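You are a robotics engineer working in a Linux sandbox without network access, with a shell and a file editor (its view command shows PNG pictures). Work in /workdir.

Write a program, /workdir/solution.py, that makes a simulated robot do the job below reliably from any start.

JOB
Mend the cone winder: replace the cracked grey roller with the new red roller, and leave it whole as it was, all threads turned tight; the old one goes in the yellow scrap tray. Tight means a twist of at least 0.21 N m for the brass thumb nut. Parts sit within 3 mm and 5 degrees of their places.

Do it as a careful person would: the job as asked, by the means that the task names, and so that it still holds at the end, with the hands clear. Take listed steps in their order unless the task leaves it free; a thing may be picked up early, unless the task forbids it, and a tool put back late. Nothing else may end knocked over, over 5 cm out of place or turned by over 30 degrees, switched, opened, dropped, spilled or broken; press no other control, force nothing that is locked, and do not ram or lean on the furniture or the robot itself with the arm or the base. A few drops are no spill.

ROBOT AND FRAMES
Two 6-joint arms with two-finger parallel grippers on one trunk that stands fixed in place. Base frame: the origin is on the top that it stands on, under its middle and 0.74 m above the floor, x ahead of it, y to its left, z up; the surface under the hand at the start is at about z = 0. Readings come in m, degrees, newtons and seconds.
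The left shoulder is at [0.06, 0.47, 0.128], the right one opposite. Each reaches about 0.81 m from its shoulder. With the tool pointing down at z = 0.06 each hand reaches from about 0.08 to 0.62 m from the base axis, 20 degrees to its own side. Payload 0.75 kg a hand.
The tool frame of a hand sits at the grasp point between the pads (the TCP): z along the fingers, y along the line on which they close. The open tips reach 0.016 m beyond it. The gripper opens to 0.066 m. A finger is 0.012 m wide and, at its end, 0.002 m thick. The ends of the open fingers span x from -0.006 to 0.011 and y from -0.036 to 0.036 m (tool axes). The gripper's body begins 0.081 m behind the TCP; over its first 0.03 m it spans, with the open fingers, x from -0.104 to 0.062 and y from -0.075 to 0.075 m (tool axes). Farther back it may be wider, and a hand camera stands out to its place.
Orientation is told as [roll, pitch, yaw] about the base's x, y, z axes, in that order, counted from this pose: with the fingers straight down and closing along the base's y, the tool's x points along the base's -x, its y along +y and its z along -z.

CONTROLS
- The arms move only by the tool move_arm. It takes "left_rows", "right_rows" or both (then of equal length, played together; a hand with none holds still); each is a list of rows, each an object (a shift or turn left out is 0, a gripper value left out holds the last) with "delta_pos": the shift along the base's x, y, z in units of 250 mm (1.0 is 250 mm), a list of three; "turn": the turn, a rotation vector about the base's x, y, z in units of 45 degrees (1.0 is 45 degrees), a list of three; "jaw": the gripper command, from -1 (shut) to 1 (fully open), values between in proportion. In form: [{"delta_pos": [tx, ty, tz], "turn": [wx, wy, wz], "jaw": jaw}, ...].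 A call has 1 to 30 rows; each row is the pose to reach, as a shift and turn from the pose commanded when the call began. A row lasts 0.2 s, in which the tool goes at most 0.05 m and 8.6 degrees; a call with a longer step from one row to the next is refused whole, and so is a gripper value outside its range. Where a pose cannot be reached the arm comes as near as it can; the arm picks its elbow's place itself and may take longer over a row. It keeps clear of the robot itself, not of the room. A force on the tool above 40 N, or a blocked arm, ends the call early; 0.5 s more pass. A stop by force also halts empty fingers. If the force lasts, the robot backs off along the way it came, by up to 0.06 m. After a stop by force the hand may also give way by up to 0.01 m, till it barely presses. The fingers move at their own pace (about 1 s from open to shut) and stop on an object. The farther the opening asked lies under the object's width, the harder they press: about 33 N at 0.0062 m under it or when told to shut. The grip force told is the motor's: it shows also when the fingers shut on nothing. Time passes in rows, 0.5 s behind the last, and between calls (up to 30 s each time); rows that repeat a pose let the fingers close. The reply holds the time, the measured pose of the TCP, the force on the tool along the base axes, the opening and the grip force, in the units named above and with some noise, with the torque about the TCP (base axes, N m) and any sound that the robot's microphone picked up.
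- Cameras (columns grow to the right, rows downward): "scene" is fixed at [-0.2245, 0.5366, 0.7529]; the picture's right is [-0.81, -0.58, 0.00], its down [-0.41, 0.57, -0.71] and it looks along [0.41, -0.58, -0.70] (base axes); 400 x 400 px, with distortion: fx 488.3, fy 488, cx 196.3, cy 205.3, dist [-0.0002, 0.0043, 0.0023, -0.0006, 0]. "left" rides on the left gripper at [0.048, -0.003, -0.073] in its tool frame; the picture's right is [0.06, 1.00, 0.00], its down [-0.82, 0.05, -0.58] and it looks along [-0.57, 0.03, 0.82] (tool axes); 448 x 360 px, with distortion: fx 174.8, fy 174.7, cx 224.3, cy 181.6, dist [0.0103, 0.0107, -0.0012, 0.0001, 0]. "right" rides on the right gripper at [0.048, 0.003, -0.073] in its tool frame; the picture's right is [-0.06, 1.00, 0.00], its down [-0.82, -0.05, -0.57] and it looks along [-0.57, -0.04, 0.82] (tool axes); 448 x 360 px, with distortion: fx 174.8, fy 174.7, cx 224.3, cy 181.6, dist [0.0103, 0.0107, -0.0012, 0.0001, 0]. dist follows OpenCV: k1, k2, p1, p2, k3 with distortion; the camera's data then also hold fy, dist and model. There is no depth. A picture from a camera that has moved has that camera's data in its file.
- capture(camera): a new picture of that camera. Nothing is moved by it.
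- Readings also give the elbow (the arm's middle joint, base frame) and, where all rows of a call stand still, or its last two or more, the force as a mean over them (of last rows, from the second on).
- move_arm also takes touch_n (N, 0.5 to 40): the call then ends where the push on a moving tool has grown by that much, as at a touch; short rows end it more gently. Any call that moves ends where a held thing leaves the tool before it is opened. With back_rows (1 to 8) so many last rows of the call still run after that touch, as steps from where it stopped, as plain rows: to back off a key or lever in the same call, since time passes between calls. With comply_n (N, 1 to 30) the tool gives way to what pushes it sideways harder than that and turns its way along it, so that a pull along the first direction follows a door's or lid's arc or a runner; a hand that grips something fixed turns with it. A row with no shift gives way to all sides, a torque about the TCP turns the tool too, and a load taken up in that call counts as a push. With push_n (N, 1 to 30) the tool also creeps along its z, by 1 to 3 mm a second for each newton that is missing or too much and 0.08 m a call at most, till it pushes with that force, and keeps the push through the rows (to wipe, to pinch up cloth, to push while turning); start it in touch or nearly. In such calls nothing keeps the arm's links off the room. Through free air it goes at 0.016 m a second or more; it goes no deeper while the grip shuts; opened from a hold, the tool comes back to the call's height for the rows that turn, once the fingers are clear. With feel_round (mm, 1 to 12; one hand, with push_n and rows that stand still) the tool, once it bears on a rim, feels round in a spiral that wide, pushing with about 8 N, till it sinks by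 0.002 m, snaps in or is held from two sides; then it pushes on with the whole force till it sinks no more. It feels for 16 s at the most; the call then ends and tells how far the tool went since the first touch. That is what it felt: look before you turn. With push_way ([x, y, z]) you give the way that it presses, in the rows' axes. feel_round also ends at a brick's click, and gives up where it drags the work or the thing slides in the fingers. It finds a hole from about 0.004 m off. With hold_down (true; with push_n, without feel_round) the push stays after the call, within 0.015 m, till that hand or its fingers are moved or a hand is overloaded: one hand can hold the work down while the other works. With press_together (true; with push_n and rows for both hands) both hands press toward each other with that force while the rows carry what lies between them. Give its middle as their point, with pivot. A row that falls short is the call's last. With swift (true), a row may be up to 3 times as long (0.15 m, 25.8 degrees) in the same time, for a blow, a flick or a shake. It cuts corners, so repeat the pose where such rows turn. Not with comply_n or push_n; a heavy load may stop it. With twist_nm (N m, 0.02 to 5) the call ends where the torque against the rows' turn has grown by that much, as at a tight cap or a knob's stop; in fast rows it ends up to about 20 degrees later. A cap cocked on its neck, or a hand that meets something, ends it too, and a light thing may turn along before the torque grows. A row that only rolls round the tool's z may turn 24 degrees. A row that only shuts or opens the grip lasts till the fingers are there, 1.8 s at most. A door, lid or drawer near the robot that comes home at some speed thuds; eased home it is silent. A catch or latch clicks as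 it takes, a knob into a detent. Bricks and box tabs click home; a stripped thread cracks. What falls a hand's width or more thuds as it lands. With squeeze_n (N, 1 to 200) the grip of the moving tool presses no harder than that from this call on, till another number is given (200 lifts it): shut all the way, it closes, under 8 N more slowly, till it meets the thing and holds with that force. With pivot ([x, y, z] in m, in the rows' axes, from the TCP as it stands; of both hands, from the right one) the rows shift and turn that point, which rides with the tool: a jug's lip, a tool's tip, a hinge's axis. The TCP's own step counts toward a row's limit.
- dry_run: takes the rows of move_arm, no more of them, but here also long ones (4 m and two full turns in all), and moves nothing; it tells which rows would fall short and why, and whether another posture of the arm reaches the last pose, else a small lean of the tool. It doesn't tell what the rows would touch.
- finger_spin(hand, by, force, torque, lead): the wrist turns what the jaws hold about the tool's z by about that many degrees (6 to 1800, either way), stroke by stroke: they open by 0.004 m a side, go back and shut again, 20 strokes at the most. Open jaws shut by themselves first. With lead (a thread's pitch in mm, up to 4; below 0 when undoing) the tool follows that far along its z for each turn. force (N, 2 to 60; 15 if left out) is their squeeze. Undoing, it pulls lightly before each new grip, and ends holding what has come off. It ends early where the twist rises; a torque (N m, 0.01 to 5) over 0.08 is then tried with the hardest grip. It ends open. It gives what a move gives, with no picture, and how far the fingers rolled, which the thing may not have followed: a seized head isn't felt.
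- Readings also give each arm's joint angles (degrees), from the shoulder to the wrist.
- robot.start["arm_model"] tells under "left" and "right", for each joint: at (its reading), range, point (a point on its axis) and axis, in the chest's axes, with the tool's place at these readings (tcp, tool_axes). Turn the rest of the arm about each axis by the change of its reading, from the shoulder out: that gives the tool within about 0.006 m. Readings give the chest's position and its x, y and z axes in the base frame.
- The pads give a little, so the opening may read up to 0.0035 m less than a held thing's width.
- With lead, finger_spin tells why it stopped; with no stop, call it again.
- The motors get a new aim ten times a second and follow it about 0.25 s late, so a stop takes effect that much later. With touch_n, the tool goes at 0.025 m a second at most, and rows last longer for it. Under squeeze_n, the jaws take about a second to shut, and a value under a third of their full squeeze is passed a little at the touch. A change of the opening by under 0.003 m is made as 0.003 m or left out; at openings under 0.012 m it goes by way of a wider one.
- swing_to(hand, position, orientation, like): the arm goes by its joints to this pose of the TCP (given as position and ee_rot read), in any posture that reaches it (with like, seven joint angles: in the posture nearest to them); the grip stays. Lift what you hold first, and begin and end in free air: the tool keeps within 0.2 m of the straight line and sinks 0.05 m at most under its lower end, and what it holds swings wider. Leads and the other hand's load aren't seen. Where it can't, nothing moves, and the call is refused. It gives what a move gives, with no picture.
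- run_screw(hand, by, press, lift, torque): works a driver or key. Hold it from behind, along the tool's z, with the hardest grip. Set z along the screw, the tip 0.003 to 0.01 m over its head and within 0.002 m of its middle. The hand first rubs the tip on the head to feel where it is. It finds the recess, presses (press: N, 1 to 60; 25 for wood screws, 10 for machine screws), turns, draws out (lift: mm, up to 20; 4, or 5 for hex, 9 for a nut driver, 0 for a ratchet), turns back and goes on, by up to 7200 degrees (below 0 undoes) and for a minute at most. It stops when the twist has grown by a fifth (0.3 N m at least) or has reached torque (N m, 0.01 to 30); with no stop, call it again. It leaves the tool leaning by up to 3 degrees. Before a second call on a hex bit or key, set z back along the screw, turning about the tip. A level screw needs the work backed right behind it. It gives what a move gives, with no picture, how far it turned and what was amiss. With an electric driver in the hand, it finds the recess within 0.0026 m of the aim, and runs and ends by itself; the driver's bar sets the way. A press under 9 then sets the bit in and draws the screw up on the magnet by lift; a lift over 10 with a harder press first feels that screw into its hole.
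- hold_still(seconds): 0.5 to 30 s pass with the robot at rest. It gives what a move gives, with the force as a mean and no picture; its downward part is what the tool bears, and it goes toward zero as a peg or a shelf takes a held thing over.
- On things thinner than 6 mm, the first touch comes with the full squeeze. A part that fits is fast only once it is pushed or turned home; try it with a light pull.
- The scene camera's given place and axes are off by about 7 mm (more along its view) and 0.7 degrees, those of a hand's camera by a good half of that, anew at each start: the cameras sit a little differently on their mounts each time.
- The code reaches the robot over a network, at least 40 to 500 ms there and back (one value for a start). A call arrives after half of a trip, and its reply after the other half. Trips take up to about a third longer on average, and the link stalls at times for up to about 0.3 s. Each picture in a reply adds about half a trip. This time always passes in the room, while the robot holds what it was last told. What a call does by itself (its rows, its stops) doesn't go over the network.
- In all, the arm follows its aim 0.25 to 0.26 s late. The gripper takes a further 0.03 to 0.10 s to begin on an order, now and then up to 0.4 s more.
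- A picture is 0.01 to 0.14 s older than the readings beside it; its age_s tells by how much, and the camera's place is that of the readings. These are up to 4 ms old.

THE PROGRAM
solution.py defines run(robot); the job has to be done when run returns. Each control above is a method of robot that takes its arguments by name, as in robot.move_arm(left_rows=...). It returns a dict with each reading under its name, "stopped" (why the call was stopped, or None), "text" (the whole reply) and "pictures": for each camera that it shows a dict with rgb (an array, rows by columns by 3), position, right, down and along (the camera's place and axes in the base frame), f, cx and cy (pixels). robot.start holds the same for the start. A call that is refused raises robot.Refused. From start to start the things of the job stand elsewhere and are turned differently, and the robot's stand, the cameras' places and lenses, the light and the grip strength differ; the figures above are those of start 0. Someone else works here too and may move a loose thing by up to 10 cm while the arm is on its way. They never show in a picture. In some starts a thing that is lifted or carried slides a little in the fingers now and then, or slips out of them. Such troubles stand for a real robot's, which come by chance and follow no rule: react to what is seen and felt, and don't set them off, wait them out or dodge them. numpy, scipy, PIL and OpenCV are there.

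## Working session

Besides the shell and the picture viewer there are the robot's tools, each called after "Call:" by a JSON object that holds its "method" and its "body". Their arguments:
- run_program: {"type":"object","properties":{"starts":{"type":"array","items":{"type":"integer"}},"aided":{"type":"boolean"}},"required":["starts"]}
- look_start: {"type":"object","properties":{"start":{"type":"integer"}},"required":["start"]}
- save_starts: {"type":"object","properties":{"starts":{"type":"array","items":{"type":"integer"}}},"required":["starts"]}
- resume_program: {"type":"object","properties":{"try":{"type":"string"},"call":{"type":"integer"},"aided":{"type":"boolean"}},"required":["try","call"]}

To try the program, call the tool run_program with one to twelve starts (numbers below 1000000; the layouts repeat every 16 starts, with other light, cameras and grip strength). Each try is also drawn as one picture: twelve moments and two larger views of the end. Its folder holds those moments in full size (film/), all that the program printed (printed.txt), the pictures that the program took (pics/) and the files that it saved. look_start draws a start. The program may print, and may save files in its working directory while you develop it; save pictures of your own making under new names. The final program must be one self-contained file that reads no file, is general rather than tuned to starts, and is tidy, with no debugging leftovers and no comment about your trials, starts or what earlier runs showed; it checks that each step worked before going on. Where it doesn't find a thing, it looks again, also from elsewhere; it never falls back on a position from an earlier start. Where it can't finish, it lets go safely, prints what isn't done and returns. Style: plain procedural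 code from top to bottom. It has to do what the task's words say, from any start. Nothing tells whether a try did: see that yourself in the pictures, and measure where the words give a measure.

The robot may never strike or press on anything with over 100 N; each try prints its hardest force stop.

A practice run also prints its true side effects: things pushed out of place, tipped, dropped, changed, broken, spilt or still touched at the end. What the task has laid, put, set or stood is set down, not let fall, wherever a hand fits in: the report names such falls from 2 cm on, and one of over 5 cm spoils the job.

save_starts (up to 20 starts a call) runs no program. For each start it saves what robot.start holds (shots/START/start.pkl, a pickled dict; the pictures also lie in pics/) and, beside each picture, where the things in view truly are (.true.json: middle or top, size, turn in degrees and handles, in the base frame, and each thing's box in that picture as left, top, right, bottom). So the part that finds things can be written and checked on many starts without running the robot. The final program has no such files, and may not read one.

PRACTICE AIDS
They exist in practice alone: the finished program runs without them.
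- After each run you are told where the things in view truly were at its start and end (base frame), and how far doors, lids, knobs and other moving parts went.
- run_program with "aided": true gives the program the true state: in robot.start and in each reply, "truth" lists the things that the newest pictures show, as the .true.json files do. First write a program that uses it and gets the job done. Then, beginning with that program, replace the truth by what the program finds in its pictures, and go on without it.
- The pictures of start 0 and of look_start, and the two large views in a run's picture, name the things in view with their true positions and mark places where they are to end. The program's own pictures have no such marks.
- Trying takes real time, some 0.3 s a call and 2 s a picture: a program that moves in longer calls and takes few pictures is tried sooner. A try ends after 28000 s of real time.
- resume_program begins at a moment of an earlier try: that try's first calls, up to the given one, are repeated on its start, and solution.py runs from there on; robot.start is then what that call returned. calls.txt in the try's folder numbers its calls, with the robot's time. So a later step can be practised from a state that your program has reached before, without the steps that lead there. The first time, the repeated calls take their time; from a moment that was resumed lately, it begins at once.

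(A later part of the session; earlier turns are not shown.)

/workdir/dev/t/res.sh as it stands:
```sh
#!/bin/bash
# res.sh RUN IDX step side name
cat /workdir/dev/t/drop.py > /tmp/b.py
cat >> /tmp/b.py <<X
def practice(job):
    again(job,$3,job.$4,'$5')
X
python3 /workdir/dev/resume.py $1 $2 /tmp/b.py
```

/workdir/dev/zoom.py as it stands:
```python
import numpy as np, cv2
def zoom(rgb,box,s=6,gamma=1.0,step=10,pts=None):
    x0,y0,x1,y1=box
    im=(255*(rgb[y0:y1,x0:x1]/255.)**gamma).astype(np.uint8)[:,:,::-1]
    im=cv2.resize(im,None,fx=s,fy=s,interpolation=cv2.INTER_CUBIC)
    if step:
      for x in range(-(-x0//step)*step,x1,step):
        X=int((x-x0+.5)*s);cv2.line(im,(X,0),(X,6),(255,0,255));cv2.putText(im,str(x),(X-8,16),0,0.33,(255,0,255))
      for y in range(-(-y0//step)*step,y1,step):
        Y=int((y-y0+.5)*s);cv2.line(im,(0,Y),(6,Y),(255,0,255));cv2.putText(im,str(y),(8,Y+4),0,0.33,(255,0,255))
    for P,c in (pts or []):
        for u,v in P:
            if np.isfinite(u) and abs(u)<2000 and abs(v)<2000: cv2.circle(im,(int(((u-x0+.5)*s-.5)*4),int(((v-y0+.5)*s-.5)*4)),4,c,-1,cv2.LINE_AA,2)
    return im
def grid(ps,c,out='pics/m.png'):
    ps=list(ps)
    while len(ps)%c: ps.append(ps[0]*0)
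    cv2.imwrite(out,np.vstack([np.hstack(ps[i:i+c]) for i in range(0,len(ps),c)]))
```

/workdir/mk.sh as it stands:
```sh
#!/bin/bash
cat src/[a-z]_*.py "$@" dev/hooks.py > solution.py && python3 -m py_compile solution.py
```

Call:
{"method": "run_program", "body": {"starts": [90,101,102,103,104,105,106,107,108,109,110,111]}}

```text
start 90: the program ran to its end; ended at 2736 s after 1195 calls; force stops 0; side effects: none; picture: runs/080_start90/film.png
truly, at the start (base frame, m): blue winder base middle [0.178, 0.034, 0.052], turned -116.0 degrees; crank wheel middle [0.198, 0.075, 0.043], turned -116.0 degrees; new red roller middle [0.105, -0.246, 0.03], turned -79.0 degrees; bridge bar middle [0.166, 0.009, 0.044], turned -116.0 degrees; cream winding core middle [0.166, 0.009, 0.099], turned -116.0 degrees; brass thumb nut middle [0.124, 0.03, 0.055], turned -116.0 degrees; brass thumb nut middle [0.209, -0.011, 0.055], turned -116.0 degrees; cracked grey roller middle [0.166, 0.009, 0.042], turned -116.0 degrees; scrap top [0.214, 0.289, 0.004], turned -100.0 degrees; cone winder leaflet middle [0.434, -0.035, 0.133], turned -93.0 degrees; yellow scrap tray middle [0.214, 0.289, 0.013], turned -100.0 degrees; spares board middle [0.105, -0.246, 0.003], turned -79.0 degrees; blue towel middle [0.29, 0.566, 0.026], its own corners [[0.234, 0.48, 0.009], [0.267, 0.535, 0.001], [0.325, 0.65, 0.001], [0.23, 0.53, 0.014]], 16% lying open
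truly, at the end (base frame, m): blue winder base middle [0.177, 0.022, 0.052], turned -115.0 degrees; crank wheel middle [0.196, 0.062, 0.043], turned -114.0 degrees; new red roller middle [0.165, -0.003, 0.042], turned -102.0 degrees; bridge bar middle [0.165, -0.004, 0.044], turned -115.0 degrees; cream winding core middle [0.165, -0.003, 0.099], turned -115.0 degrees; brass thumb nut middle [0.122, 0.016, 0.055], turned 68.0 degrees; brass thumb nut middle [0.208, -0.023, 0.055], turned 54.0 degrees; cracked grey roller middle [0.212, 0.289, 0.028], turned 3.0 degrees; scrap top [0.214, 0.288, 0.004], turned -100.0 degrees; yellow scrap tray middle [0.214, 0.288, 0.013], turned -100.0 degrees; spares board middle [0.104, -0.246, 0.003], turned -79.0 degrees; blue towel middle [0.29, 0.566, 0.026], its own corners [[0.234, 0.48, 0.009], [0.267, 0.535, 0.001], [0.325, 0.65, 0.001], [0.23, 0.53, 0.014]], 16% lying open; cone winder leaflet middle [0.434, -0.035, 0.133], turned -93.0 degrees
The far nut is tight: the wrist read 0.40 N m.
The near nut is tight: the wrist read 0.51 N m.
The winder is mended.
cpu 31.5 calls 1195 pics 147

start 101: the program ran to its end; ended at 2067 s after 1124 calls; force stops 0; side effects: none; picture: runs/080_start101/film.png
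truly, at the start (base frame, m): blue winder base middle [0.158, 0.001, 0.052], turned -75.0 degrees; crank wheel middle [0.146, 0.045, 0.043], turned -75.0 degrees; new red roller middle [0.165, -0.223, 0.03], turned -112.0 degrees; bridge bar middle [0.165, -0.025, 0.044], turned -75.0 degrees; cream winding core middle [0.165, -0.025, 0.099], turned -75.0 degrees; brass thumb nut middle [0.119, -0.037, 0.055], turned -75.0 degrees; brass thumb nut middle [0.21, -0.013, 0.055], turned -75.0 degrees; cracked grey roller middle [0.165, -0.025, 0.042], turned -75.0 degrees; scrap top [0.123, 0.271, 0.004], turned -84.0 degrees; cone winder leaflet middle [0.416, -0.078, 0.133], turned -78.0 degrees; spares board middle [0.165, -0.223, 0.003], turned -112.0 degrees; yellow scrap tray middle [0.123, 0.271, 0.013], turned -84.0 degrees
truly, at the end (base frame, m): blue winder base middle [0.158, 0.001, 0.052], turned -75.0 degrees; crank wheel middle [0.146, 0.045, 0.043], turned -75.0 degrees; new red roller middle [0.165, -0.026, 0.042], turned -97.0 degrees; bridge bar middle [0.166, -0.025, 0.044], turned -75.0 degrees; cream winding core middle [0.164, -0.026, 0.099], turned -75.0 degrees; brass thumb nut middle [0.119, -0.038, 0.055], turned 149.0 degrees; brass thumb nut middle [0.21, -0.013, 0.055], turned 134.0 degrees; cracked grey roller middle [0.122, 0.271, 0.028], turned 22.0 degrees; scrap top [0.123, 0.271, 0.004], turned -84.0 degrees; yellow scrap tray middle [0.123, 0.271, 0.013], turned -84.0 degrees; spares board middle [0.165, -0.223, 0.003], turned -112.0 degrees; cone winder leaflet middle [0.416, -0.078, 0.133], turned -78.0 degrees
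The far nut is tight: the wrist read 0.49 N m.
The near nut is tight: the wrist read 0.48 N m.
The winder is mended.
cpu 30.1 calls 1124 pics 132

start 102: the program ran to its end; ended at 2440 s after 1317 calls; force stops 0; side effects: none; picture: runs/080_start102/film.png
truly, at the start (base frame, m): blue winder base middle [0.145, -0.085, 0.052], turned -82.0 degrees; crank wheel middle [0.139, -0.04, 0.043], turned -82.0 degrees; new red roller middle [0.038, -0.288, 0.03], turned -92.0 degrees; bridge bar middle [0.149, -0.112, 0.044], turned -82.0 degrees; cream winding core middle [0.149, -0.112, 0.099], turned -82.0 degrees; brass thumb nut middle [0.102, -0.118, 0.055], turned -82.0 degrees; brass thumb nut middle [0.195, -0.106, 0.055], turned -82.0 degrees; cracked grey roller middle [0.149, -0.112, 0.042], turned -82.0 degrees; scrap top [0.039, 0.25, 0.004], turned -85.0 degrees; blue towel middle [0.24, 0.516, 0.026], its own corners [[0.184, 0.43, 0.009], [0.217, 0.485, 0.001], [0.275, 0.6, 0.001], [0.18, 0.48, 0.014]], 16% lying open; cone winder leaflet middle [0.373, -0.115, 0.133], turned -87.0 degrees; spares board middle [0.038, -0.288, 0.003], turned -92.0 degrees
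truly, at the end (base frame, m): blue winder base middle [0.142, -0.091, 0.052], turned -80.0 degrees; crank wheel middle [0.134, -0.047, 0.043], turned -81.0 degrees; new red roller middle [0.147, -0.118, 0.042], turned -83.0 degrees; bridge bar middle [0.147, -0.118, 0.044], turned -80.0 degrees; cream winding core middle [0.147, -0.119, 0.099], turned -76.0 degrees; brass thumb nut middle [0.1, -0.126, 0.055], turned 96.0 degrees; brass thumb nut middle [0.193, -0.11, 0.055], turned 99.0 degrees; cracked grey roller middle [0.039, 0.25, 0.028], turned -7.0 degrees; scrap top [0.04, 0.25, 0.004], turned -85.0 degrees; blue towel middle [0.24, 0.516, 0.026], its own corners [[0.184, 0.43, 0.009], [0.217, 0.485, 0.001], [0.275, 0.6, 0.001], [0.18, 0.48, 0.014]], 16% lying open; spares board middle [0.037, -0.289, 0.003], turned -92.0 degrees; yellow scrap tray middle [0.04, 0.25, 0.013], turned -85.0 degrees; cone winder leaflet middle [0.373, -0.115, 0.133], turned -87.0 degrees
 403   !! move_arm t=803.9 stopped=stopped in row 9 (right hand): the held thing left the tool; the commanded pose is now the measured one stopped in 
 403   XX go_over: the near nut slipped
Trouble: the near nut slipped.
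The far nut is tight: the wrist read 0.41 N m.
 874   !! move_arm t=1668.0 stopped=stopped in row 13 (right hand): the held thing left the tool; the commanded pose is now the measured one stopped i
 874   XX go_over: the near nut slipped
Trouble: the near nut slipped.
 906   !! move_arm t=1720.1 stopped=stopped in row 7 (right hand): the held thing left the tool; the commanded pose is now the measured one stopped in
 906   XX take_from_table: the near nut slipped
Trouble: the near nut slipped.
The near nut is tight: the wrist read 0.42 N m.
The winder is mended.
cpu 49.6 calls 1317 pics 177

start 103: the program ran to its end; ended at 2253 s after 1117 calls; force stops 0; side effects: none; picture: runs/080_start103/film.png
truly, at the start (base frame, m): blue winder base middle [0.169, -0.115, 0.052], turned -109.0 degrees; crank wheel middle [0.184, -0.072, 0.043], turned -109.0 degrees; new red roller middle [0.204, -0.368, 0.03], turned -69.0 degrees; bridge bar middle [0.16, -0.141, 0.044], turned -109.0 degrees; cream winding core middle [0.16, -0.141, 0.099], turned -109.0 degrees; brass thumb nut middle [0.116, -0.125, 0.055], turned -109.0 degrees; brass thumb nut middle [0.205, -0.156, 0.055], turned -109.0 degrees; cracked grey roller middle [0.16, -0.141, 0.042], turned -109.0 degrees; scrap top [0.158, 0.228, 0.004], turned -114.0 degrees; blue towel middle [0.29, 0.466, 0.026], its own corners [[0.234, 0.38, 0.009], [0.267, 0.435, 0.001], [0.325, 0.55, 0.001], [0.23, 0.43, 0.014]], 16% lying open; spares board middle [0.204, -0.368, 0.003], turned -69.0 degrees; cone winder leaflet middle [0.435, -0.155, 0.133], turned -97.0 degrees; yellow scrap tray middle [0.158, 0.228, 0.013], turned -114.0 degrees
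truly, at the end (base frame, m): blue winder base middle [0.168, -0.118, 0.052], turned -109.0 degrees; crank wheel middle [0.183, -0.075, 0.043], turned -109.0 degrees; new red roller middle [0.159, -0.143, 0.042], turned -87.0 degrees; bridge bar middle [0.159, -0.144, 0.044], turned -109.0 degrees; cream winding core middle [0.16, -0.143, 0.099], turned -108.0 degrees; brass thumb nut middle [0.115, -0.128, 0.055], turned 159.0 degrees; brass thumb nut middle [0.204, -0.159, 0.055], turned 71.0 degrees; cracked grey roller middle [0.156, 0.228, 0.028], turned -4.0 degrees; scrap top [0.158, 0.228, 0.004], turned -114.0 degrees; spares board middle [0.204, -0.368, 0.003], turned -69.0 degrees; blue towel middle [0.29, 0.466, 0.026], its own corners [[0.234, 0.38, 0.009], [0.267, 0.435, 0.001], [0.325, 0.55, 0.001], [0.23, 0.43, 0.014]], 16% lying open; yellow scrap tray middle [0.158, 0.228, 0.013], turned -114.0 degrees; cone winder leaflet middle [0.435, -0.155, 0.133], turned -97.0 degrees
The far nut is tight: the wrist read 0.42 N m.
The near nut is tight: the wrist read 0.46 N m.
The winder is mended.
cpu 30.2 calls 1117 pics 146

start 104: the program ran to its end; ended at 2191 s after 1090 calls; force stops 0; side effects: none; picture: runs/080_start104/film.png
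truly, at the start (base frame, m): blue winder base middle [0.166, 0.008, 0.052], turned -92.0 degrees; crank wheel middle [0.168, 0.053, 0.043], turned -92.0 degrees; new red roller middle [0.114, -0.26, 0.03], turned -107.0 degrees; bridge bar middle [0.165, -0.02, 0.044], turned -92.0 degrees; cream winding core middle [0.165, -0.02, 0.099], turned -92.0 degrees; brass thumb nut middle [0.118, -0.018, 0.055], turned -92.0 degrees; brass thumb nut middle [0.212, -0.022, 0.055], turned -92.0 degrees; cracked grey roller middle [0.165, -0.02, 0.042], turned -92.0 degrees; scrap top [0.195, 0.311, 0.004], turned -78.0 degrees; cone winder leaflet middle [0.418, -0.001, 0.133], turned -92.0 degrees; yellow scrap tray middle [0.195, 0.311, 0.013], turned -78.0 degrees; spares board middle [0.114, -0.26, 0.003], turned -107.0 degrees
truly, at the end (base frame, m): blue winder base middle [0.166, 0.007, 0.052], turned -93.0 degrees; crank wheel middle [0.168, 0.052, 0.043], turned -92.0 degrees; new red roller middle [0.165, -0.021, 0.042], turned -115.0 degrees; bridge bar middle [0.166, -0.021, 0.044], turned -92.0 degrees; cream winding core middle [0.165, -0.021, 0.099], turned -92.0 degrees; brass thumb nut middle [0.118, -0.018, 0.055], turned 70.0 degrees; brass thumb nut middle [0.212, -0.023, 0.055], turned 128.0 degrees; cracked grey roller middle [0.193, 0.311, 0.028], turned 23.0 degrees; scrap top [0.195, 0.311, 0.004], turned -78.0 degrees; yellow scrap tray middle [0.195, 0.311, 0.013], turned -78.0 degrees; spares board middle [0.115, -0.26, 0.003], turned -107.0 degrees; blue towel middle [0.29, 0.566, 0.026], its own corners [[0.234, 0.48, 0.009], [0.267, 0.535, 0.001], [0.325, 0.65, 0.001], [0.23, 0.53, 0.014]], 16% lying open; cone winder leaflet middle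 [0.418, -0.001, 0.133], turned -92.0 degrees
The far nut is tight: the wrist read 0.45 N m.
The near nut is tight: the wrist read 0.45 N m.
The winder is mended.
cpu 29.7 calls 1090 pics 135

start 105: the program ran to its end; ended at 2059 s after 1096 calls; force stops 0; side effects: none; picture: runs/080_start105/film.png
truly, at the start (base frame, m): blue winder base middle [0.188, 0.035, 0.052], turned -85.0 degrees; crank wheel middle [0.185, 0.08, 0.043], turned -85.0 degrees; new red roller middle [0.108, -0.241, 0.03], turned -69.0 degrees; bridge bar middle [0.19, 0.008, 0.044], turned -85.0 degrees; cream winding core middle [0.19, 0.008, 0.099], turned -85.0 degrees; brass thumb nut middle [0.144, 0.004, 0.055], turned -85.0 degrees; brass thumb nut middle [0.237, 0.012, 0.055], turned -85.0 degrees; cracked grey roller middle [0.19, 0.008, 0.042], turned -85.0 degrees; scrap top [0.141, 0.266, 0.004], turned -65.0 degrees; cone winder leaflet middle [0.43, -0.029, 0.133], turned -105.0 degrees; yellow scrap tray middle [0.141, 0.266, 0.013], turned -65.0 degrees; spares board middle [0.108, -0.241, 0.003], turned -69.0 degrees
truly, at the end (base frame, m): blue winder base middle [0.186, 0.03, 0.052], turned -86.0 degrees; crank wheel middle [0.183, 0.075, 0.043], turned -86.0 degrees; new red roller middle [0.188, 0.002, 0.042], turned -66.0 degrees; bridge bar middle [0.189, 0.003, 0.044], turned -86.0 degrees; cream winding core middle [0.188, 0.002, 0.099], turned -87.0 degrees; brass thumb nut middle [0.141, -0.001, 0.055], turned 111.0 degrees; brass thumb nut middle [0.235, 0.005, 0.055], turned 137.0 degrees; cracked grey roller middle [0.141, 0.265, 0.028], turned 10.0 degrees; scrap top [0.141, 0.266, 0.004], turned -65.0 degrees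; yellow scrap tray middle [0.141, 0.266, 0.013], turned -65.0 degrees; spares board middle [0.107, -0.241, 0.003], turned -69.0 degrees; blue towel middle [0.29, 0.566, 0.026], its own corners [[0.234, 0.48, 0.009], [0.267, 0.535, 0.001], [0.325, 0.65, 0.001], [0.23, 0.53, 0.014]], 16% lying open; cone winder leaflet middle [0.43, -0.029, 0.133], turned -105.0 degrees
The far nut is tight: the wrist read 0.41 N m.
The near nut is tight: the wrist read 0.41 N m.
The winder is mended.
cpu 29.9 calls 1096 pics 134

start 106: the program ran to its end; ended at 2205 s after 1141 calls; force stops 0; side effects: none; picture: runs/080_start106/film.png
truly, at the start (base frame, m): blue winder base middle [0.178, 0.034, 0.052], turned -116.0 degrees; crank wheel middle [0.198, 0.075, 0.043], turned -116.0 degrees; new red roller middle [0.105, -0.246, 0.03], turned -79.0 degrees; bridge bar middle [0.166, 0.009, 0.044], turned -116.0 degrees; cream winding core middle [0.166, 0.009, 0.099], turned -116.0 degrees; brass thumb nut middle [0.124, 0.03, 0.055], turned -116.0 degrees; brass thumb nut middle [0.209, -0.011, 0.055], turned -116.0 degrees; cracked grey roller middle [0.166, 0.009, 0.042], turned -116.0 degrees; scrap top [0.214, 0.289, 0.004], turned -100.0 degrees; cone winder leaflet middle [0.434, -0.035, 0.133], turned -93.0 degrees; yellow scrap tray middle [0.214, 0.289, 0.013], turned -100.0 degrees; spares board middle [0.105, -0.246, 0.003], turned -79.0 degrees
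truly, at the end (base frame, m): blue winder base middle [0.179, 0.029, 0.052], turned -117.0 degrees; crank wheel middle [0.199, 0.069, 0.043], turned -116.0 degrees; new red roller middle [0.166, 0.005, 0.042], turned -96.0 degrees; bridge bar middle [0.167, 0.005, 0.044], turned -117.0 degrees; cream winding core middle [0.166, 0.005, 0.099], turned -117.0 degrees; brass thumb nut middle [0.124, 0.026, 0.055], turned 94.0 degrees; brass thumb nut middle [0.208, -0.017, 0.055], turned 111.0 degrees; cracked grey roller middle [0.213, 0.289, 0.028], turned 2.0 degrees; scrap top [0.214, 0.289, 0.004], turned -100.0 degrees; yellow scrap tray middle [0.214, 0.289, 0.013], turned -100.0 degrees; spares board middle [0.105, -0.246, 0.003], turned -79.0 degrees; cone winder leaflet middle [0.434, -0.035, 0.133], turned -93.0 degrees
The far nut is tight: the wrist read 0.41 N m.
The near nut is tight: the wrist read 0.45 N m.
The winder is mended.
cpu 30.6 calls 1141 pics 138

start 107: the program ran to its end; ended at 2188 s after 1188 calls; force stops 0; side effects: none; picture: runs/080_start107/film.png
truly, at the start (base frame, m): blue winder base middle [0.169, -0.015, 0.052], turned -73.0 degrees; crank wheel middle [0.156, 0.028, 0.043], turned -73.0 degrees; new red roller middle [0.16, -0.259, 0.03], turned -74.0 degrees; bridge bar middle [0.177, -0.041, 0.044], turned -73.0 degrees; cream winding core middle [0.177, -0.041, 0.099], turned -73.0 degrees; brass thumb nut middle [0.132, -0.055, 0.055], turned -73.0 degrees; brass thumb nut middle [0.222, -0.028, 0.055], turned -73.0 degrees; cracked grey roller middle [0.177, -0.041, 0.042], turned -73.0 degrees; scrap top [0.201, 0.265, 0.004], turned -85.0 degrees; cone winder leaflet middle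 [0.434, -0.015, 0.133], turned -88.0 degrees; spares board middle [0.16, -0.259, 0.003], turned -74.0 degrees; yellow scrap tray middle [0.201, 0.265, 0.013], turned -85.0 degrees
truly, at the end (base frame, m): blue winder base middle [0.169, -0.017, 0.052], turned -74.0 degrees; crank wheel middle [0.156, 0.026, 0.043], turned -74.0 degrees; new red roller middle [0.176, -0.044, 0.042], turned -51.0 degrees; bridge bar middle [0.176, -0.045, 0.044], turned -74.0 degrees; cream winding core middle [0.176, -0.044, 0.099], turned -79.0 degrees; brass thumb nut middle [0.131, -0.057, 0.055], turned 149.0 degrees; brass thumb nut middle [0.222, -0.031, 0.055], turned 132.0 degrees; cracked grey roller middle [0.2, 0.264, 0.028], turned 39.0 degrees; scrap top [0.201, 0.265, 0.004], turned -85.0 degrees; yellow scrap tray middle [0.201, 0.265, 0.013], turned -85.0 degrees; spares board middle [0.159, -0.259, 0.003], turned -74.0 degrees; cone winder leaflet middle [0.434, -0.015, 0.133], turned -88.0 degrees
 586   !! move_arm t=1105.0 stopped=stopped in row 10 (right hand): the held thing left the tool; the commanded pose is now the measured one stopped i
 586   XX go_over: the red roller slipped
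Trouble: the red roller slipped.
The far nut is tight: the wrist read 0.51 N m.
The near nut is tight: the wrist read 0.43 N m.
The winder is mended.
cpu 45.9 calls 1188 pics 147

start 108: the program ran to its end; ended at 2498 s after 1121 calls; force stops 0; side effects: none; picture: runs/080_start108/film.png
truly, at the start (base frame, m): blue winder base middle [0.173, 0.006, 0.052], turned -122.0 degrees; crank wheel middle [0.197, 0.045, 0.043], turned -122.0 degrees; new red roller middle [0.123, -0.224, 0.03], turned -84.0 degrees; bridge bar middle [0.159, -0.017, 0.044], turned -122.0 degrees; cream winding core middle [0.159, -0.017, 0.099], turned -122.0 degrees; brass thumb nut middle [0.119, 0.008, 0.055], turned -122.0 degrees; brass thumb nut middle [0.199, -0.042, 0.055], turned -122.0 degrees; cracked grey roller middle [0.159, -0.017, 0.042], turned -122.0 degrees; scrap top [0.12, 0.257, 0.004], turned -123.0 degrees; cone winder leaflet middle [0.439, -0.065, 0.133], turned -91.0 degrees; yellow scrap tray middle [0.12, 0.257, 0.013], turned -123.0 degrees; spares board middle [0.123, -0.224, 0.003], turned -84.0 degrees
truly, at the end (base frame, m): blue winder base middle [0.171, -0.002, 0.052], turned -119.0 degrees; crank wheel middle [0.193, 0.037, 0.043], turned -119.0 degrees; new red roller middle [0.158, -0.026, 0.042], turned -113.0 degrees; bridge bar middle [0.158, -0.026, 0.044], turned -119.0 degrees; cream winding core middle [0.158, -0.027, 0.099], turned -118.0 degrees; brass thumb nut middle [0.117, -0.004, 0.055], turned 104.0 degrees; brass thumb nut middle [0.199, -0.049, 0.055], turned 104.0 degrees; cracked grey roller middle [0.119, 0.257, 0.028], turned -23.0 degrees; scrap top [0.12, 0.257, 0.004], turned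 -123.0 degrees; yellow scrap tray middle [0.12, 0.257, 0.013], turned -123.0 degrees; blue towel middle [0.29, 0.566, 0.026], its own corners [[0.234, 0.48, 0.009], [0.267, 0.535, 0.001], [0.325, 0.65, 0.001], [0.23, 0.53, 0.014]], 16% lying open; spares board middle [0.124, -0.224, 0.003], turned -84.0 degrees; cone winder leaflet middle [0.439, -0.065, 0.133], turned -91.0 degrees
The far nut is tight: the wrist read 0.47 N m.
The near nut is tight: the wrist read 0.45 N m.
The winder is mended.
cpu 30.4 calls 1121 pics 138

start 109: the program ran to its end; ended at 2113 s after 1086 calls; force stops 0; side effects: none; picture: runs/080_start109/film.png
truly, at the start (base frame, m): blue winder base middle [0.184, -0.122, 0.052], turned -89.0 degrees; crank wheel middle [0.183, -0.077, 0.043], turned -89.0 degrees; new red roller middle [0.16, -0.335, 0.03], turned -55.0 degrees; bridge bar middle [0.184, -0.149, 0.044], turned -89.0 degrees; cream winding core middle [0.184, -0.149, 0.099], turned -89.0 degrees; brass thumb nut middle [0.137, -0.15, 0.055], turned -89.0 degrees; brass thumb nut middle [0.231, -0.148, 0.055], turned -89.0 degrees; cracked grey roller middle [0.184, -0.149, 0.042], turned -89.0 degrees; scrap top [0.104, 0.218, 0.004], turned -130.0 degrees; blue towel middle [0.29, 0.466, 0.026], its own corners [[0.234, 0.38, 0.009], [0.267, 0.435, 0.001], [0.325, 0.55, 0.001], [0.23, 0.43, 0.014]], 16% lying open; spares board middle [0.16, -0.335, 0.003], turned -55.0 degrees; cone winder leaflet middle [0.417, -0.056, 0.133], turned -94.0 degrees
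truly, at the end (base frame, m): blue winder base middle [0.181, -0.128, 0.052], turned -86.0 degrees; crank wheel middle [0.178, -0.083, 0.043], turned -86.0 degrees; new red roller middle [0.183, -0.155, 0.042], turned -53.0 degrees; bridge bar middle [0.183, -0.155, 0.044], turned -86.0 degrees; cream winding core middle [0.183, -0.155, 0.099], turned -81.0 degrees; brass thumb nut middle [0.136, -0.159, 0.055], turned 78.0 degrees; brass thumb nut middle [0.23, -0.152, 0.055], turned 122.0 degrees; cracked grey roller middle [0.101, 0.217, 0.028], turned -2.0 degrees; scrap top [0.104, 0.218, 0.004], turned -130.0 degrees; blue towel middle [0.29, 0.466, 0.026], its own corners [[0.234, 0.38, 0.009], [0.267, 0.435, 0.001], [0.325, 0.55, 0.001], [0.23, 0.43, 0.014]], 16% lying open; spares board middle [0.161, -0.335, 0.003], turned -55.0 degrees; yellow scrap tray middle [0.104, 0.218, 0.013], turned -130.0 degrees; cone winder leaflet middle [0.417, -0.056, 0.133], turned -94.0 degrees
  52    XX draw_off: the core slipped
Trouble: the core slipped.
The far nut is tight: the wrist read 0.47 N m.
The near nut is tight: the wrist read 0.47 N m.
The winder is mended.
cpu 30.1 calls 1086 pics 141

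start 110: the program ran to its end; ended at 2060 s after 1091 calls; force stops 0; side effects: none; picture: runs/080_start110/film.png
truly, at the start (base frame, m): blue winder base middle [0.181, -0.075, 0.052], turned -99.0 degrees; crank wheel middle [0.189, -0.03, 0.043], turned -99.0 degrees; new red roller middle [0.181, -0.326, 0.03], turned -70.0 degrees; bridge bar middle [0.177, -0.102, 0.044], turned -99.0 degrees; cream winding core middle [0.177, -0.102, 0.099], turned -99.0 degrees; brass thumb nut middle [0.131, -0.094, 0.055], turned -99.0 degrees; brass thumb nut middle [0.224, -0.109, 0.055], turned -99.0 degrees; cracked grey roller middle [0.177, -0.102, 0.042], turned -99.0 degrees; scrap top [0.106, 0.243, 0.004], turned -111.0 degrees; cone winder leaflet middle [0.422, 0.007, 0.133], turned -80.0 degrees; spares board middle [0.181, -0.326, 0.003], turned -70.0 degrees; yellow scrap tray middle [0.106, 0.243, 0.013], turned -111.0 degrees
truly, at the end (base frame, m): blue winder base middle [0.18, -0.08, 0.052], turned -99.0 degrees; crank wheel middle [0.187, -0.036, 0.043], turned -99.0 degrees; new red roller middle [0.176, -0.107, 0.042], turned -77.0 degrees; bridge bar middle [0.176, -0.107, 0.044], turned -99.0 degrees; cream winding core middle [0.176, -0.108, 0.099], turned -100.0 degrees; brass thumb nut middle [0.129, -0.1, 0.055], turned 47.0 degrees; brass thumb nut middle [0.222, -0.115, 0.055], turned 69.0 degrees; cracked grey roller middle [0.103, 0.244, 0.028], turned -11.0 degrees; scrap top [0.106, 0.243, 0.004], turned -111.0 degrees; spares board middle [0.181, -0.326, 0.003], turned -70.0 degrees; blue towel middle [0.29, 0.516, 0.026], its own corners [[0.234, 0.43, 0.009], [0.267, 0.485, 0.001], [0.325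, 0.6, 0.001], [0.23, 0.48, 0.014]], 16% lying open; yellow scrap tray middle [0.106, 0.243, 0.013], turned -111.0 degrees; cone winder leaflet middle [0.422, 0.007, 0.133], turned -80.0 degrees
The far nut is tight: the wrist read 0.41 N m.
The near nut is tight: the wrist read 0.45 N m.
The winder is mended.
cpu 29.4 calls 1091 pics 133

start 111: the program ran to its end; ended at 2248 s after 1133 calls; force stops 0; side effects: none; picture: runs/080_start111/film.png
truly, at the start (base frame, m): blue winder base middle [0.185, -0.103, 0.052], turned -96.0 degrees; crank wheel middle [0.19, -0.059, 0.043], turned -96.0 degrees; new red roller middle [0.219, -0.371, 0.03], turned -101.0 degrees; bridge bar middle [0.182, -0.131, 0.044], turned -96.0 degrees; cream winding core middle [0.182, -0.131, 0.099], turned -96.0 degrees; brass thumb nut middle [0.135, -0.126, 0.055], turned -96.0 degrees; brass thumb nut middle [0.228, -0.136, 0.055], turned -96.0 degrees; cracked grey roller middle [0.182, -0.131, 0.042], turned -96.0 degrees; scrap top [0.218, 0.229, 0.004], turned -74.0 degrees; blue towel middle [0.29, 0.466, 0.026], its own corners [[0.234, 0.38, 0.009], [0.267, 0.435, 0.001], [0.325, 0.55, 0.001], [0.23, 0.43, 0.014]], 16% lying open; cone winder leaflet middle [0.417, -0.103, 0.133], turned -92.0 degrees; spares board middle [0.219, -0.371, 0.003], turned -101.0 degrees; yellow scrap tray middle [0.218, 0.229, 0.013], turned -74.0 degrees
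truly, at the end (base frame, m): blue winder base middle [0.184, -0.104, 0.052], turned -97.0 degrees; crank wheel middle [0.19, -0.059, 0.043], turned -97.0 degrees; new red roller middle [0.181, -0.131, 0.042], turned -110.0 degrees; bridge bar middle [0.182, -0.13, 0.044], turned -97.0 degrees; cream winding core middle [0.181, -0.131, 0.099], turned -96.0 degrees; brass thumb nut middle [0.135, -0.125, 0.055], turned 105.0 degrees; brass thumb nut middle [0.228, -0.136, 0.055], turned 124.0 degrees; cracked grey roller middle [0.215, 0.229, 0.028], turned 14.0 degrees; scrap top [0.218, 0.229, 0.004], turned -74.0 degrees; spares board middle [0.219, -0.371, 0.003], turned -101.0 degrees; blue towel middle [0.29, 0.466, 0.026], its own corners [[0.234, 0.38, 0.009], [0.267, 0.435, 0.001], [0.325, 0.55, 0.001], [0.23, 0.43, 0.014]], 16% lying open; yellow scrap tray middle [0.218, 0.229, 0.013], turned -74.0 degrees; cone winder leaflet middle [0.417, -0.103, 0.133], turned -92.0 degrees
The far nut is tight: the wrist read 0.45 N m.
The near nut is tight: the wrist read 0.51 N m.
The winder is mended.
cpu 30.9 calls 1133 pics 142
```

```bash
cd /workdir && cat dev/resume.py dev/t/drop.py; python3 dev/resume.py 079_start95 | grep -n -i -E "recover|park|refit" | tail -20; python3 dev/resume.py 079_start89 | grep -i -E "recover|park|refit" | tail -20
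```

```text
# resume.py RUN            -> lists states
# resume.py RUN IDX body.py -> builds solution.py that thaws that state and runs body(job)
import sys,pickle,base64,subprocess,zlib
run=sys.argv[1]
L=pickle.load(open('/workdir/runs/%s/log.pkl'%run,'rb'))
if len(sys.argv)==2:
    for i,(c,n,d) in enumerate(L[3]): print(i,c,n,d['right']['held'],d['left']['held'],list(d['fitted']))
    print('end',len(L[1]));sys.exit()
c,n,d=(len(L[1]),'end',L[4]) if sys.argv[2]=='end' else L[3][int(sys.argv[2])]
st={k:v for k,v in L[0].items()}
st['pictures']={k:{a:b for a,b in p.items() if a!='rgb'} for k,p in st['pictures'].items()}
blob=base64.b64encode(zlib.compress(pickle.dumps((d,st,c)))).decode()
body=open(sys.argv[3]).read()
open('/tmp/res.py','w').write('\n\n'+body+'''
def run(robot):
    import base64,zlib
    d,st,c=_pickle.loads(zlib.decompress(base64.b64decode(%r)))
    _J['start']=st;_STATES.append((c,'resume',_copy.deepcopy(d)));_LOG.extend([('skip',{},None)]*c)
    practice(_thaw(d,robot))
'''%blob)
subprocess.check_call(['./mk.sh','/tmp/res.py']);print('resume at call',c,n)
def drop_at(job,arm,name,x,y,yaw,lean,h):
    fetch(job,arm,name)
    goal=at_height(arm,shift(x,y,0.1)@down(yaw*DEG,lean*DEG),h)
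    go_over(job,arm,goal);move(arm,goal)
    set_jaw(arm,OPEN);arm.robot.hold_still(seconds=1.5)
    print('dropped',name,x,y,yaw,lean,h,len(_LOG))
def again(job,step,arm,name):
    for attempt in range(2):
        try:
            recover(job,arm,name);step(job,arm,name);print('OK',name,len(_LOG));return True
        except (Trouble,arm.robot.Refused) as t: print('Trouble',t)
    return False
4:3 30 park None None ['core', 'far nut', 'near nut', 'bar', 'grey roller']
8:7 59 recover core None ['far nut', 'near nut', 'bar', 'grey roller']
9:8 60 park None None ['far nut', 'near nut', 'bar', 'grey roller']
20:19 129 park None None ['far nut', 'near nut', 'bar', 'grey roller']
24:23 319 park None None ['near nut', 'bar', 'grey roller']
28:27 493 recover near nut None ['bar', 'grey roller']
29:28 498 park None None ['bar', 'grey roller']
37:36 574 park None None ['bar', 'grey roller']
41:40 603 recover bar None ['grey roller']
42:41 604 park None None ['grey roller']
48:47 634 recover None None ['grey roller']
49:48 634 park None None ['grey roller']
54:53 666 recover None None ['grey roller']
55:54 670 park None None ['grey roller']
59:58 686 recover None None ['grey roller']
60:59 686 park None None ['grey roller']
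70:69 775 recover None None ['grey roller']
71:70 775 park None None ['grey roller']
3 30 park None None ['core', 'far nut', 'near nut', 'bar', 'grey roller']
7 55 recover core None ['far nut', 'near nut', 'bar', 'grey roller']
8 56 park None None ['far nut', 'near nut', 'bar', 'grey roller']
23 167 park None None ['far nut', 'near nut', 'bar', 'grey roller']
27 342 recover far nut None ['near nut', 'bar', 'grey roller']
28 343 park None None ['near nut', 'bar', 'grey roller']
48 474 park None None ['near nut', 'bar', 'grey roller']
52 650 recover near nut None ['bar', 'grey roller']
53 651 park None None ['bar', 'grey roller']
64 721 park None None ['bar', 'grey roller']
68 749 recover bar None ['grey roller']
69 750 park None None ['grey roller']
75 773 recover None None ['grey roller']
76 778 park None None ['grey roller']
85 802 recover None None ['grey roller']
86 802 park None None ['grey roller']
94 824 recover None None ['grey roller']
95 824 park None None ['grey roller']
105 844 recover None None ['grey roller']
106 844 park None None ['grey roller']
```

```bash
cd /workdir && cat dev/lean2.py dev/loose.py dev/lib.py dev/pic.py; cat runs/079_start95/printed.txt | cut -c1-160; cat runs/079_start89/printed.txt | cut -c1-160
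```

```text
exec(open('/workdir/dev/lib.py').read())
import time
ps=[]
for run,c,x,y in [('079_start89',758,205,-35),('079_start89',760,211,-27),('079_start89',785,203,-28),('079_start89',794,215,-20),('079_start89',766,200,-40),('079_start89',789,200,-30),('079_start95',618,200,-373),('079_start95',625,203,-364),('079_start95',641,190,-365)]:
    L=pickle.load(open('runs/%s/log.pkl'%run,'rb'));LOG,F=L[1],L[2]
    d=[s for s in L[3] if s[0]<=c][-1][2];job=SimpleNamespace(**{'tray':[],**d});arm=SimpleNamespace(**d['right'])
    v=view_of(LOG,[f for f in F if f['call']==c][0]);t=time.time();mask=hidden(v) if len(sys.argv)>1 else screen(job,arm,v)
    each=FORMS['bar on its edge']
    rough=best(fits_on_decks(arm,v,each,mask,flat(x*MM,y*MM),0.024,0))
    res=[]
    pv=shift(0,0,0.013)
    for roll,pitch,side,along in product(np.arange(-60,61,20),(-14,0,14),(-8,0,8),(0,)):
        st=rough.pose@pv@twist([along*MM,side*MM,0,0,pitch*DEG,0])@twist([0,0,0,roll*DEG,0,0])@inverse(pv)
        res.append((fit(v,each.shape,st,np.r_[[12*MM]*2,8*MM,[12*DEG]*2,6*DEG],mask,(10,7,5,3,3,2,2),0.013),(roll,pitch,side)))
    res.sort(key=lambda r:-merit(r[0]))
    print(c,'%.1fs'%(time.time()-t),'rough %.2f/%d'%(rough.share,rough.count),(apply(rough.pose,[0,0,0.013])*1e3).round())
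    for r,s in res[:4]: print('    %.2f/%d'%(r.share,r.count),(apply(r.pose,[0,0,0.013])*1e3).round(),Rotation.from_matrix(r.pose[:3,:3]).as_euler('xyz',degrees=True).round(),np.array(s))
    p=res[0][0].pose
    im=cv2.resize(np.uint8(v.image[:,:,::-1]),None,fx=2,fy=2)
    for b in each.shape:
        for q in outline(v,inverse(p)@v.camera,b)[1]: cv2.circle(im,tuple((2*q+0.5).astype(int)),1,(255,0,255),-1)
    c0=project(v,v.camera,p[:3,3])*2;x0,y0=np.clip(c0-[210,180],0,[896-420,720-360]).astype(int)
    im=np.ascontiguousarray(im[y0:y0+360,x0:x0+420][::-1,::-1]);cv2.putText(im,str(c),(3,14),0,0.5,(255,0,255));ps.append(im)
grid(ps,3)
# loose.py RUN name call:x:y:radius ... -> re-runs see_loose on logged pictures and draws the best sighting
exec(open('/workdir/dev/lib.py').read())
import time
L=pickle.load(open('runs/%s/log.pkl'%sys.argv[1],'rb'));LOG,F=L[1],L[2];name=sys.argv[2];ps=[]
for a in sys.argv[3:]:
    c,x,y,r=map(int,a.split(':'))
    d=[s for s in L[3] if s[0]<=c][-1][2];job=SimpleNamespace(**{'tray':[],**d});arm=SimpleNamespace(**d['left' if name=='grey roller' else 'right'])
    v=view_of(LOG,[f for f in F if f['call']==c][0]);t=time.time()
    s=see_loose(job,arm,v,name,flat(x*MM,y*MM),r*MM,*((0.5,15) if r<100 else (0.4,10)))
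    print(c,'%.1fs'%(time.time()-t),'; '.join('%s %s %s'%(k,(p[:3,3]*1e3).round(),Rotation.from_matrix(p[:3,:3]).as_euler('xyz',degrees=True).round()) for k,p in s[:2]))
    im=cv2.resize(np.uint8(v.image[:,:,::-1]),None,fx=2,fy=2)
    if s:
        k,p=s[0]
        for b in FORMS[k].shape:
            uv=outline(v,inverse(p)@v.camera,b)[1]
            for q in uv: cv2.circle(im,tuple((2*q+0.5).astype(int)),1,(255,0,255),-1)
    c0=project(v,v.camera,np.array([x,y,10])*MM if not s else s[0][1][:3,3])*2;x0,y0=np.clip(c0-[210,180],0,[896-420,720-360]).astype(int)
    im=np.ascontiguousarray(im[y0:y0+360,x0:x0+420][::-1,::-1]);cv2.putText(im,str(c),(3,14),0,0.5,(255,0,255));ps.append(im)
grid(ps,3)
import glob,pickle,sys
src=''.join(open(f).read() for f in sorted(glob.glob('/workdir/src/[a-z]_*.py')))
exec(src)
sys.path.insert(0,'/workdir/dev')
from zoom import zoom,grid
np.set_printoptions(precision=2,suppress=True,linewidth=200)
def fmt(e): return '%s %s'%(np.round(e[:3]*1e3,1),np.round(e[3:]/DEG,2))
def load(run):
    start,LOG,FITS=pickle.load(open('/workdir/runs/%s/log.pkl'%run,'rb'))[:3]
    return start,LOG,FITS
def view_of(LOG,F):
    pic=list(LOG[F['call']-1][2]['pictures'].values())[0]
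    return SimpleNamespace(picture=pic,image=pic['rgb'].astype(np.float32),camera=F['camera'],tool=F['tool'],width=F['width'])
def ring(x,y,r,z,n=24):
    a=np.arange(n)*2*np.pi/n
    return np.c_[x+r*np.cos(a),y+r*np.sin(a),z+0*a]*MM
def ray(view,cam,uv):
    p=view.picture
    K=np.array([[p['f'],0,p['cx']],[0,p['fy'],p['cy']],[0,0,1]])
    n=cv2.undistortPoints(np.array(uv,float).reshape(-1,1,2),K,np.array(p['dist']))[:,0]
    return np.c_[n,np.ones(len(n))]@cam[:3,:3].T
def around(view,cam,pt,h):
    c=project(view,cam,np.array(pt)*MM).round().astype(int)
    x0=int(np.clip(c[0]-h,0,448-2*h));y0=int(np.clip(c[1]-h,0,360-2*h))
    return (x0,y0,x0+2*h,y0+2*h)

def replay(run,name='right'):
    """all views of one arm, with call numbers (cal at mean)"""
    st,LOG,F=load(run)
    rob=SimpleNamespace(start=st);arm=make_arm(rob,name);out={}
    for i,(n,k,r) in enumerate(LOG):
        if not isinstance(r,dict): continue
        if n=='capture':
            if k['camera']==name:
                rob.capture=lambda camera,r=r:r;out[i+1]=capture(arm)
        elif name+'_position' in r: take_reply(arm,r)
    return arm,out,LOG,F
# pic.py RUN call... : raw pictures (turned 180) side by side
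exec(open('/workdir/dev/lib.py').read())
st,LOG,F=load(sys.argv[1]);ps=[]
for c in map(int,sys.argv[2:]):
    while LOG[c-1][0]!='capture': c+=1
    im=np.ascontiguousarray(list(LOG[c-1][2]['pictures'].values())[0]['rgb'][::-1,::-1,::-1]);cv2.putText(im,str(c),(3,14),0,0.5,(255,0,255));ps.append(im)
grid(ps,min(3,len(ps)))
  57   !! DROP core at [ 394. -558.   30.]
  59   XX go_over: the core slipped
Trouble: the core slipped.
 491   !! DROP near nut at [ 161. -191.  112.]
 493   XX go_over: the near nut slipped
Trouble: the near nut slipped.
 601   !! DROP bar at [ 238. -452.   51.]
 603   XX go_over: the bar slipped
Trouble: the bar slipped.
 634   XX take_from_table: the fingers missed the bar
Trouble: the fingers missed the bar.
 656     !! move_arm t=1249.8 stopped=None right hand out of reach, approached as far as the arm can: row 5 (row 5: the arm would meet the robot's bod
 666    XX locate: the bar is not to be seen within reach
Trouble: the bar is not to be seen within reach.
 686   XX take_from_table: the fingers missed the bar
Trouble: the fingers missed the bar.
 775   XX take_from_table: the fingers missed the bar
Trouble: the fingers missed the bar.
 789    XX locate: the bar is not to be seen within reach
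Trouble: the bar is not to be seen within reach.
Not done: take off the bar; calibrate the left arm; put the grey roller in the tray; fit the red roller; put the bar back; screw the far nut tight; screw the ne
cpu 77.5 calls 790 pics 127
  53   !! move_arm t=133.6 stopped=None heard: thud
  53   !! DROP core at [ 193. -186.   45.]
  55   XX go_over: the core slipped
Trouble: the core slipped.
 340   !! DROP far nut at [ 207. -224.   28.]
 342   XX go_over: the far nut slipped
Trouble: the far nut slipped.
 648   !! DROP near nut at [ 189. -294.   26.]
 650   XX go_over: the near nut slipped
Trouble: the near nut slipped.
 747   !! DROP bar at [ 195. -178.   94.]
 749   XX go_over: the bar slipped
Trouble: the bar slipped.
 773   XX take_from_table: the fingers missed the bar
Trouble: the fingers missed the bar.
 802    XX locate: the bar is not to be seen within reach
Trouble: the bar is not to be seen within reach.
 824    XX locate: the bar is not to be seen within reach
Trouble: the bar is not to be seen within reach.
 844    XX locate: the bar is not to be seen within reach
Trouble: the bar is not to be seen within reach.
 867    XX locate: the bar is not to be seen within reach
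Trouble: the bar is not to be seen within reach.
Not done: take off the bar; calibrate the left arm; put the grey roller in the tray; fit the red roller; put the bar back; screw the far nut tight; screw the ne
cpu 73.4 calls 868 pics 138
```

```bash
cd /workdir && python3 dev/lean2.py; ls pics
```

```text
758 1.8s rough 0.71/111 [220. -43.  24.]
    0.85/135 [210. -36.  42.] [ 43. -15.  52.] [ 60 -14   8]
    0.85/134 [210. -35.  42.] [ 43. -14.  52.] [60  0  8]
    0.84/134 [210. -36.  42.] [ 43. -15.  52.] [ 40 -14   0]
    0.84/133 [210. -36.  42.] [ 43. -15.  52.] [ 40 -14   8]
760 1.9s rough 0.78/111 [214. -42.  11.]
    0.88/176 [210. -36.  41.] [ 44. -15.  52.] [ 60 -14   8]
    0.88/175 [210. -36.  41.] [ 44. -15.  52.] [ 40 -14   8]
    0.88/172 [211. -35.  41.] [ 44. -13.  52.] [60  0  8]
    0.87/172 [210. -36.  40.] [ 44. -15.  52.] [ 20 -14   8]
785 1.7s rough 0.63/93 [227. -10.  16.]
    0.72/105 [228. -21.  12.] [ 3.  4. 53.] [ 0  0 -8]
    0.72/102 [226. -11.  14.] [ 3.  6. 53.] [-20   0  -8]
    0.74/99 [229.  -8.  15.] [ 3. 16. 53.] [ 0 14  0]
    0.73/99 [228.  -8.  14.] [ 3. 15. 53.] [-20  14  -8]
794 2.0s rough 0.59/135 [215. -43.  41.]
    0.85/187 [215. -41.  36.] [  6. -11.  53.] [ 40 -14   0]
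    0.77/183 [214. -43.  40.] [ 6. -3. 53.] [40  0  0]
    0.66/192 [219. -53.  48.] [-84.  12.  55.] [-60  14  -8]
    0.63/187 [220. -52.  50.] [-84.  11.  55.] [-40  14  -8]
766 2.1s rough 0.49/124 [216. -58.  26.]
    0.53/184 [207. -58.  24.] [-28. -11.  51.] [-20 -14   8]
    0.56/154 [220. -62.  27.] [-66. -17.  53.] [-60 -14  -8]
    0.55/156 [215. -58.  28.] [ -4. -12.  51.] [  0 -14   0]
    0.58/141 [223. -58.  32.] [-68. -10.  51.] [-60   0  -8]
789 2.1s rough 0.80/228 [193. -48.  45.]
    0.87/264 [179. -65.  55.] [-10.  -9.  52.] [20  0  0]
    0.76/276 [174. -69.  54.] [ -3. -10.  52.] [0 0 0]
    0.76/275 [172. -71.  53.] [ -3. -11.  52.] [ 20 -14   0]
    0.73/261 [180. -56.  58.] [ 9. -9. 52.] [20  0  8]
618 1.6s rough 0.66/78 [ 207. -366.   15.]
    0.85/152 [ 199. -365.   19.] [41.  0. 83.] [40  0  8]
    0.85/152 [ 199. -365.   18.] [41. -1. 83.] [ 60 -14   0]
    0.85/152 [ 199. -365.   18.] [41. -1. 83.] [ 60 -14   8]
    0.85/151 [ 199. -365.   19.] [41.  0. 83.] [20  0  0]
625 1.8s rough 0.68/195 [ 213. -357.    5.]
    0.89/299 [ 200. -365.   21.] [40.  1. 83.] [20  0  8]
    0.88/295 [ 200. -365.   21.] [40.  1. 83.] [ 20 -14   8]
    0.88/295 [ 200. -365.   21.] [40.  1. 83.] [ 40 -14   8]
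    0.88/295 [ 200. -365.   21.] [40.  1. 83.] [40  0  8]
641 2.0s rough 0.84/304 [ 195. -387.   16.]
    0.87/383 [ 185. -378.   27.] [-87.  15.  80.] [-60 -14   8]
    0.87/382 [ 185. -378.   27.] [-87.  16.  80.] [-60   0   8]
    0.86/381 [ 185. -378.   27.] [-87.  16.  80.] [-40 -14   8]
    0.87/380 [ 185. -377.   27.] [-87.  16.  80.] [-40   0   8]
a.png
all_scene.png
m.png
m1.png
m2.png
m3.png
p.png
```

View /workdir/pics/m.png

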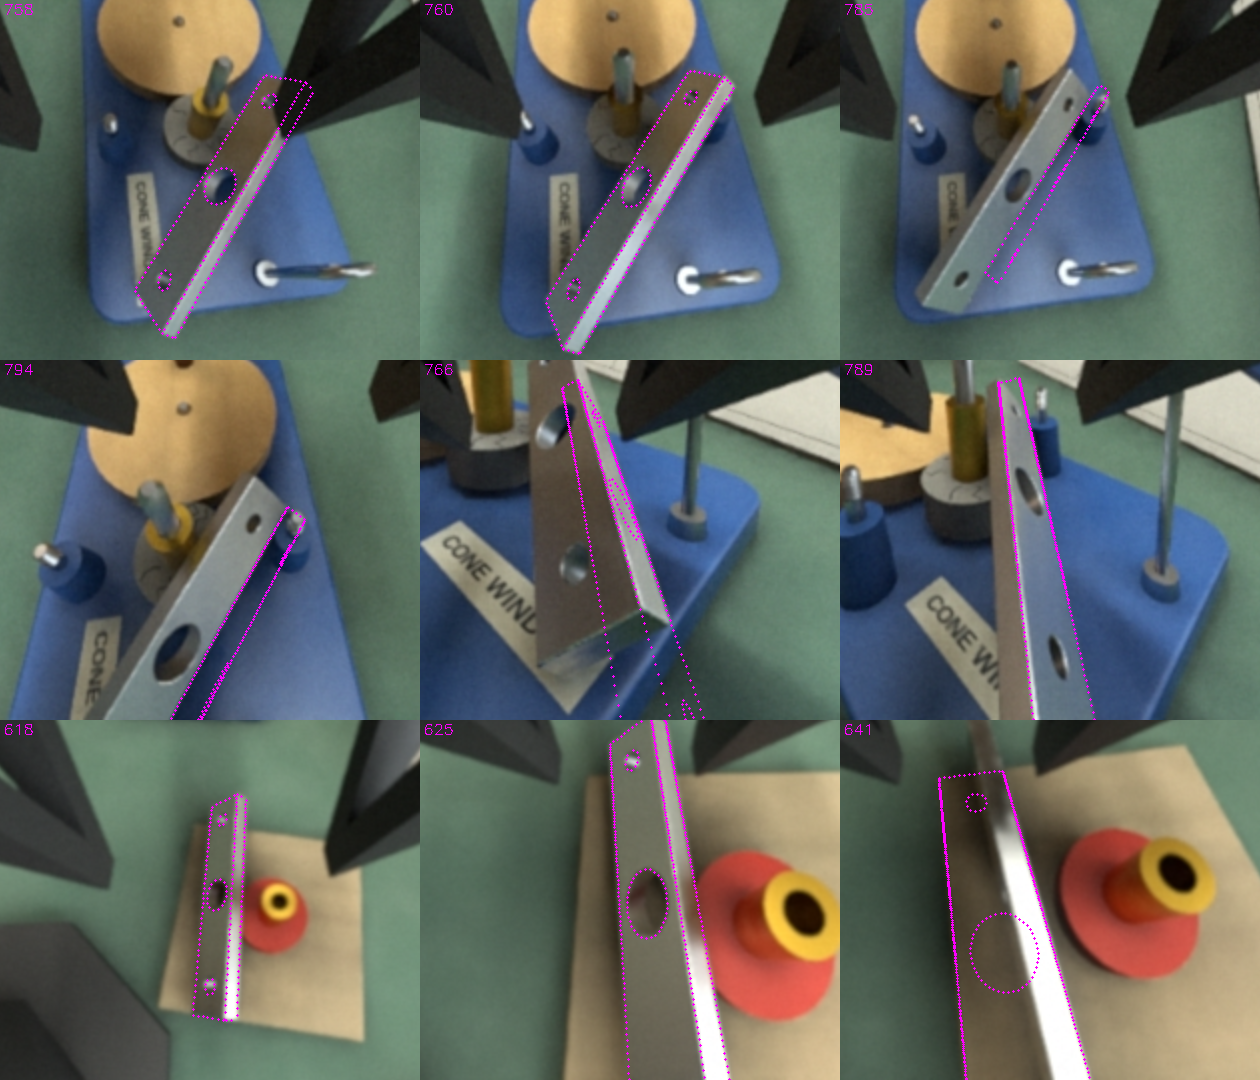

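```bash
cd /workdir && dev/t/res.sh 079_start95 40 park right bar
```

```text
resume at call 603 recover
```

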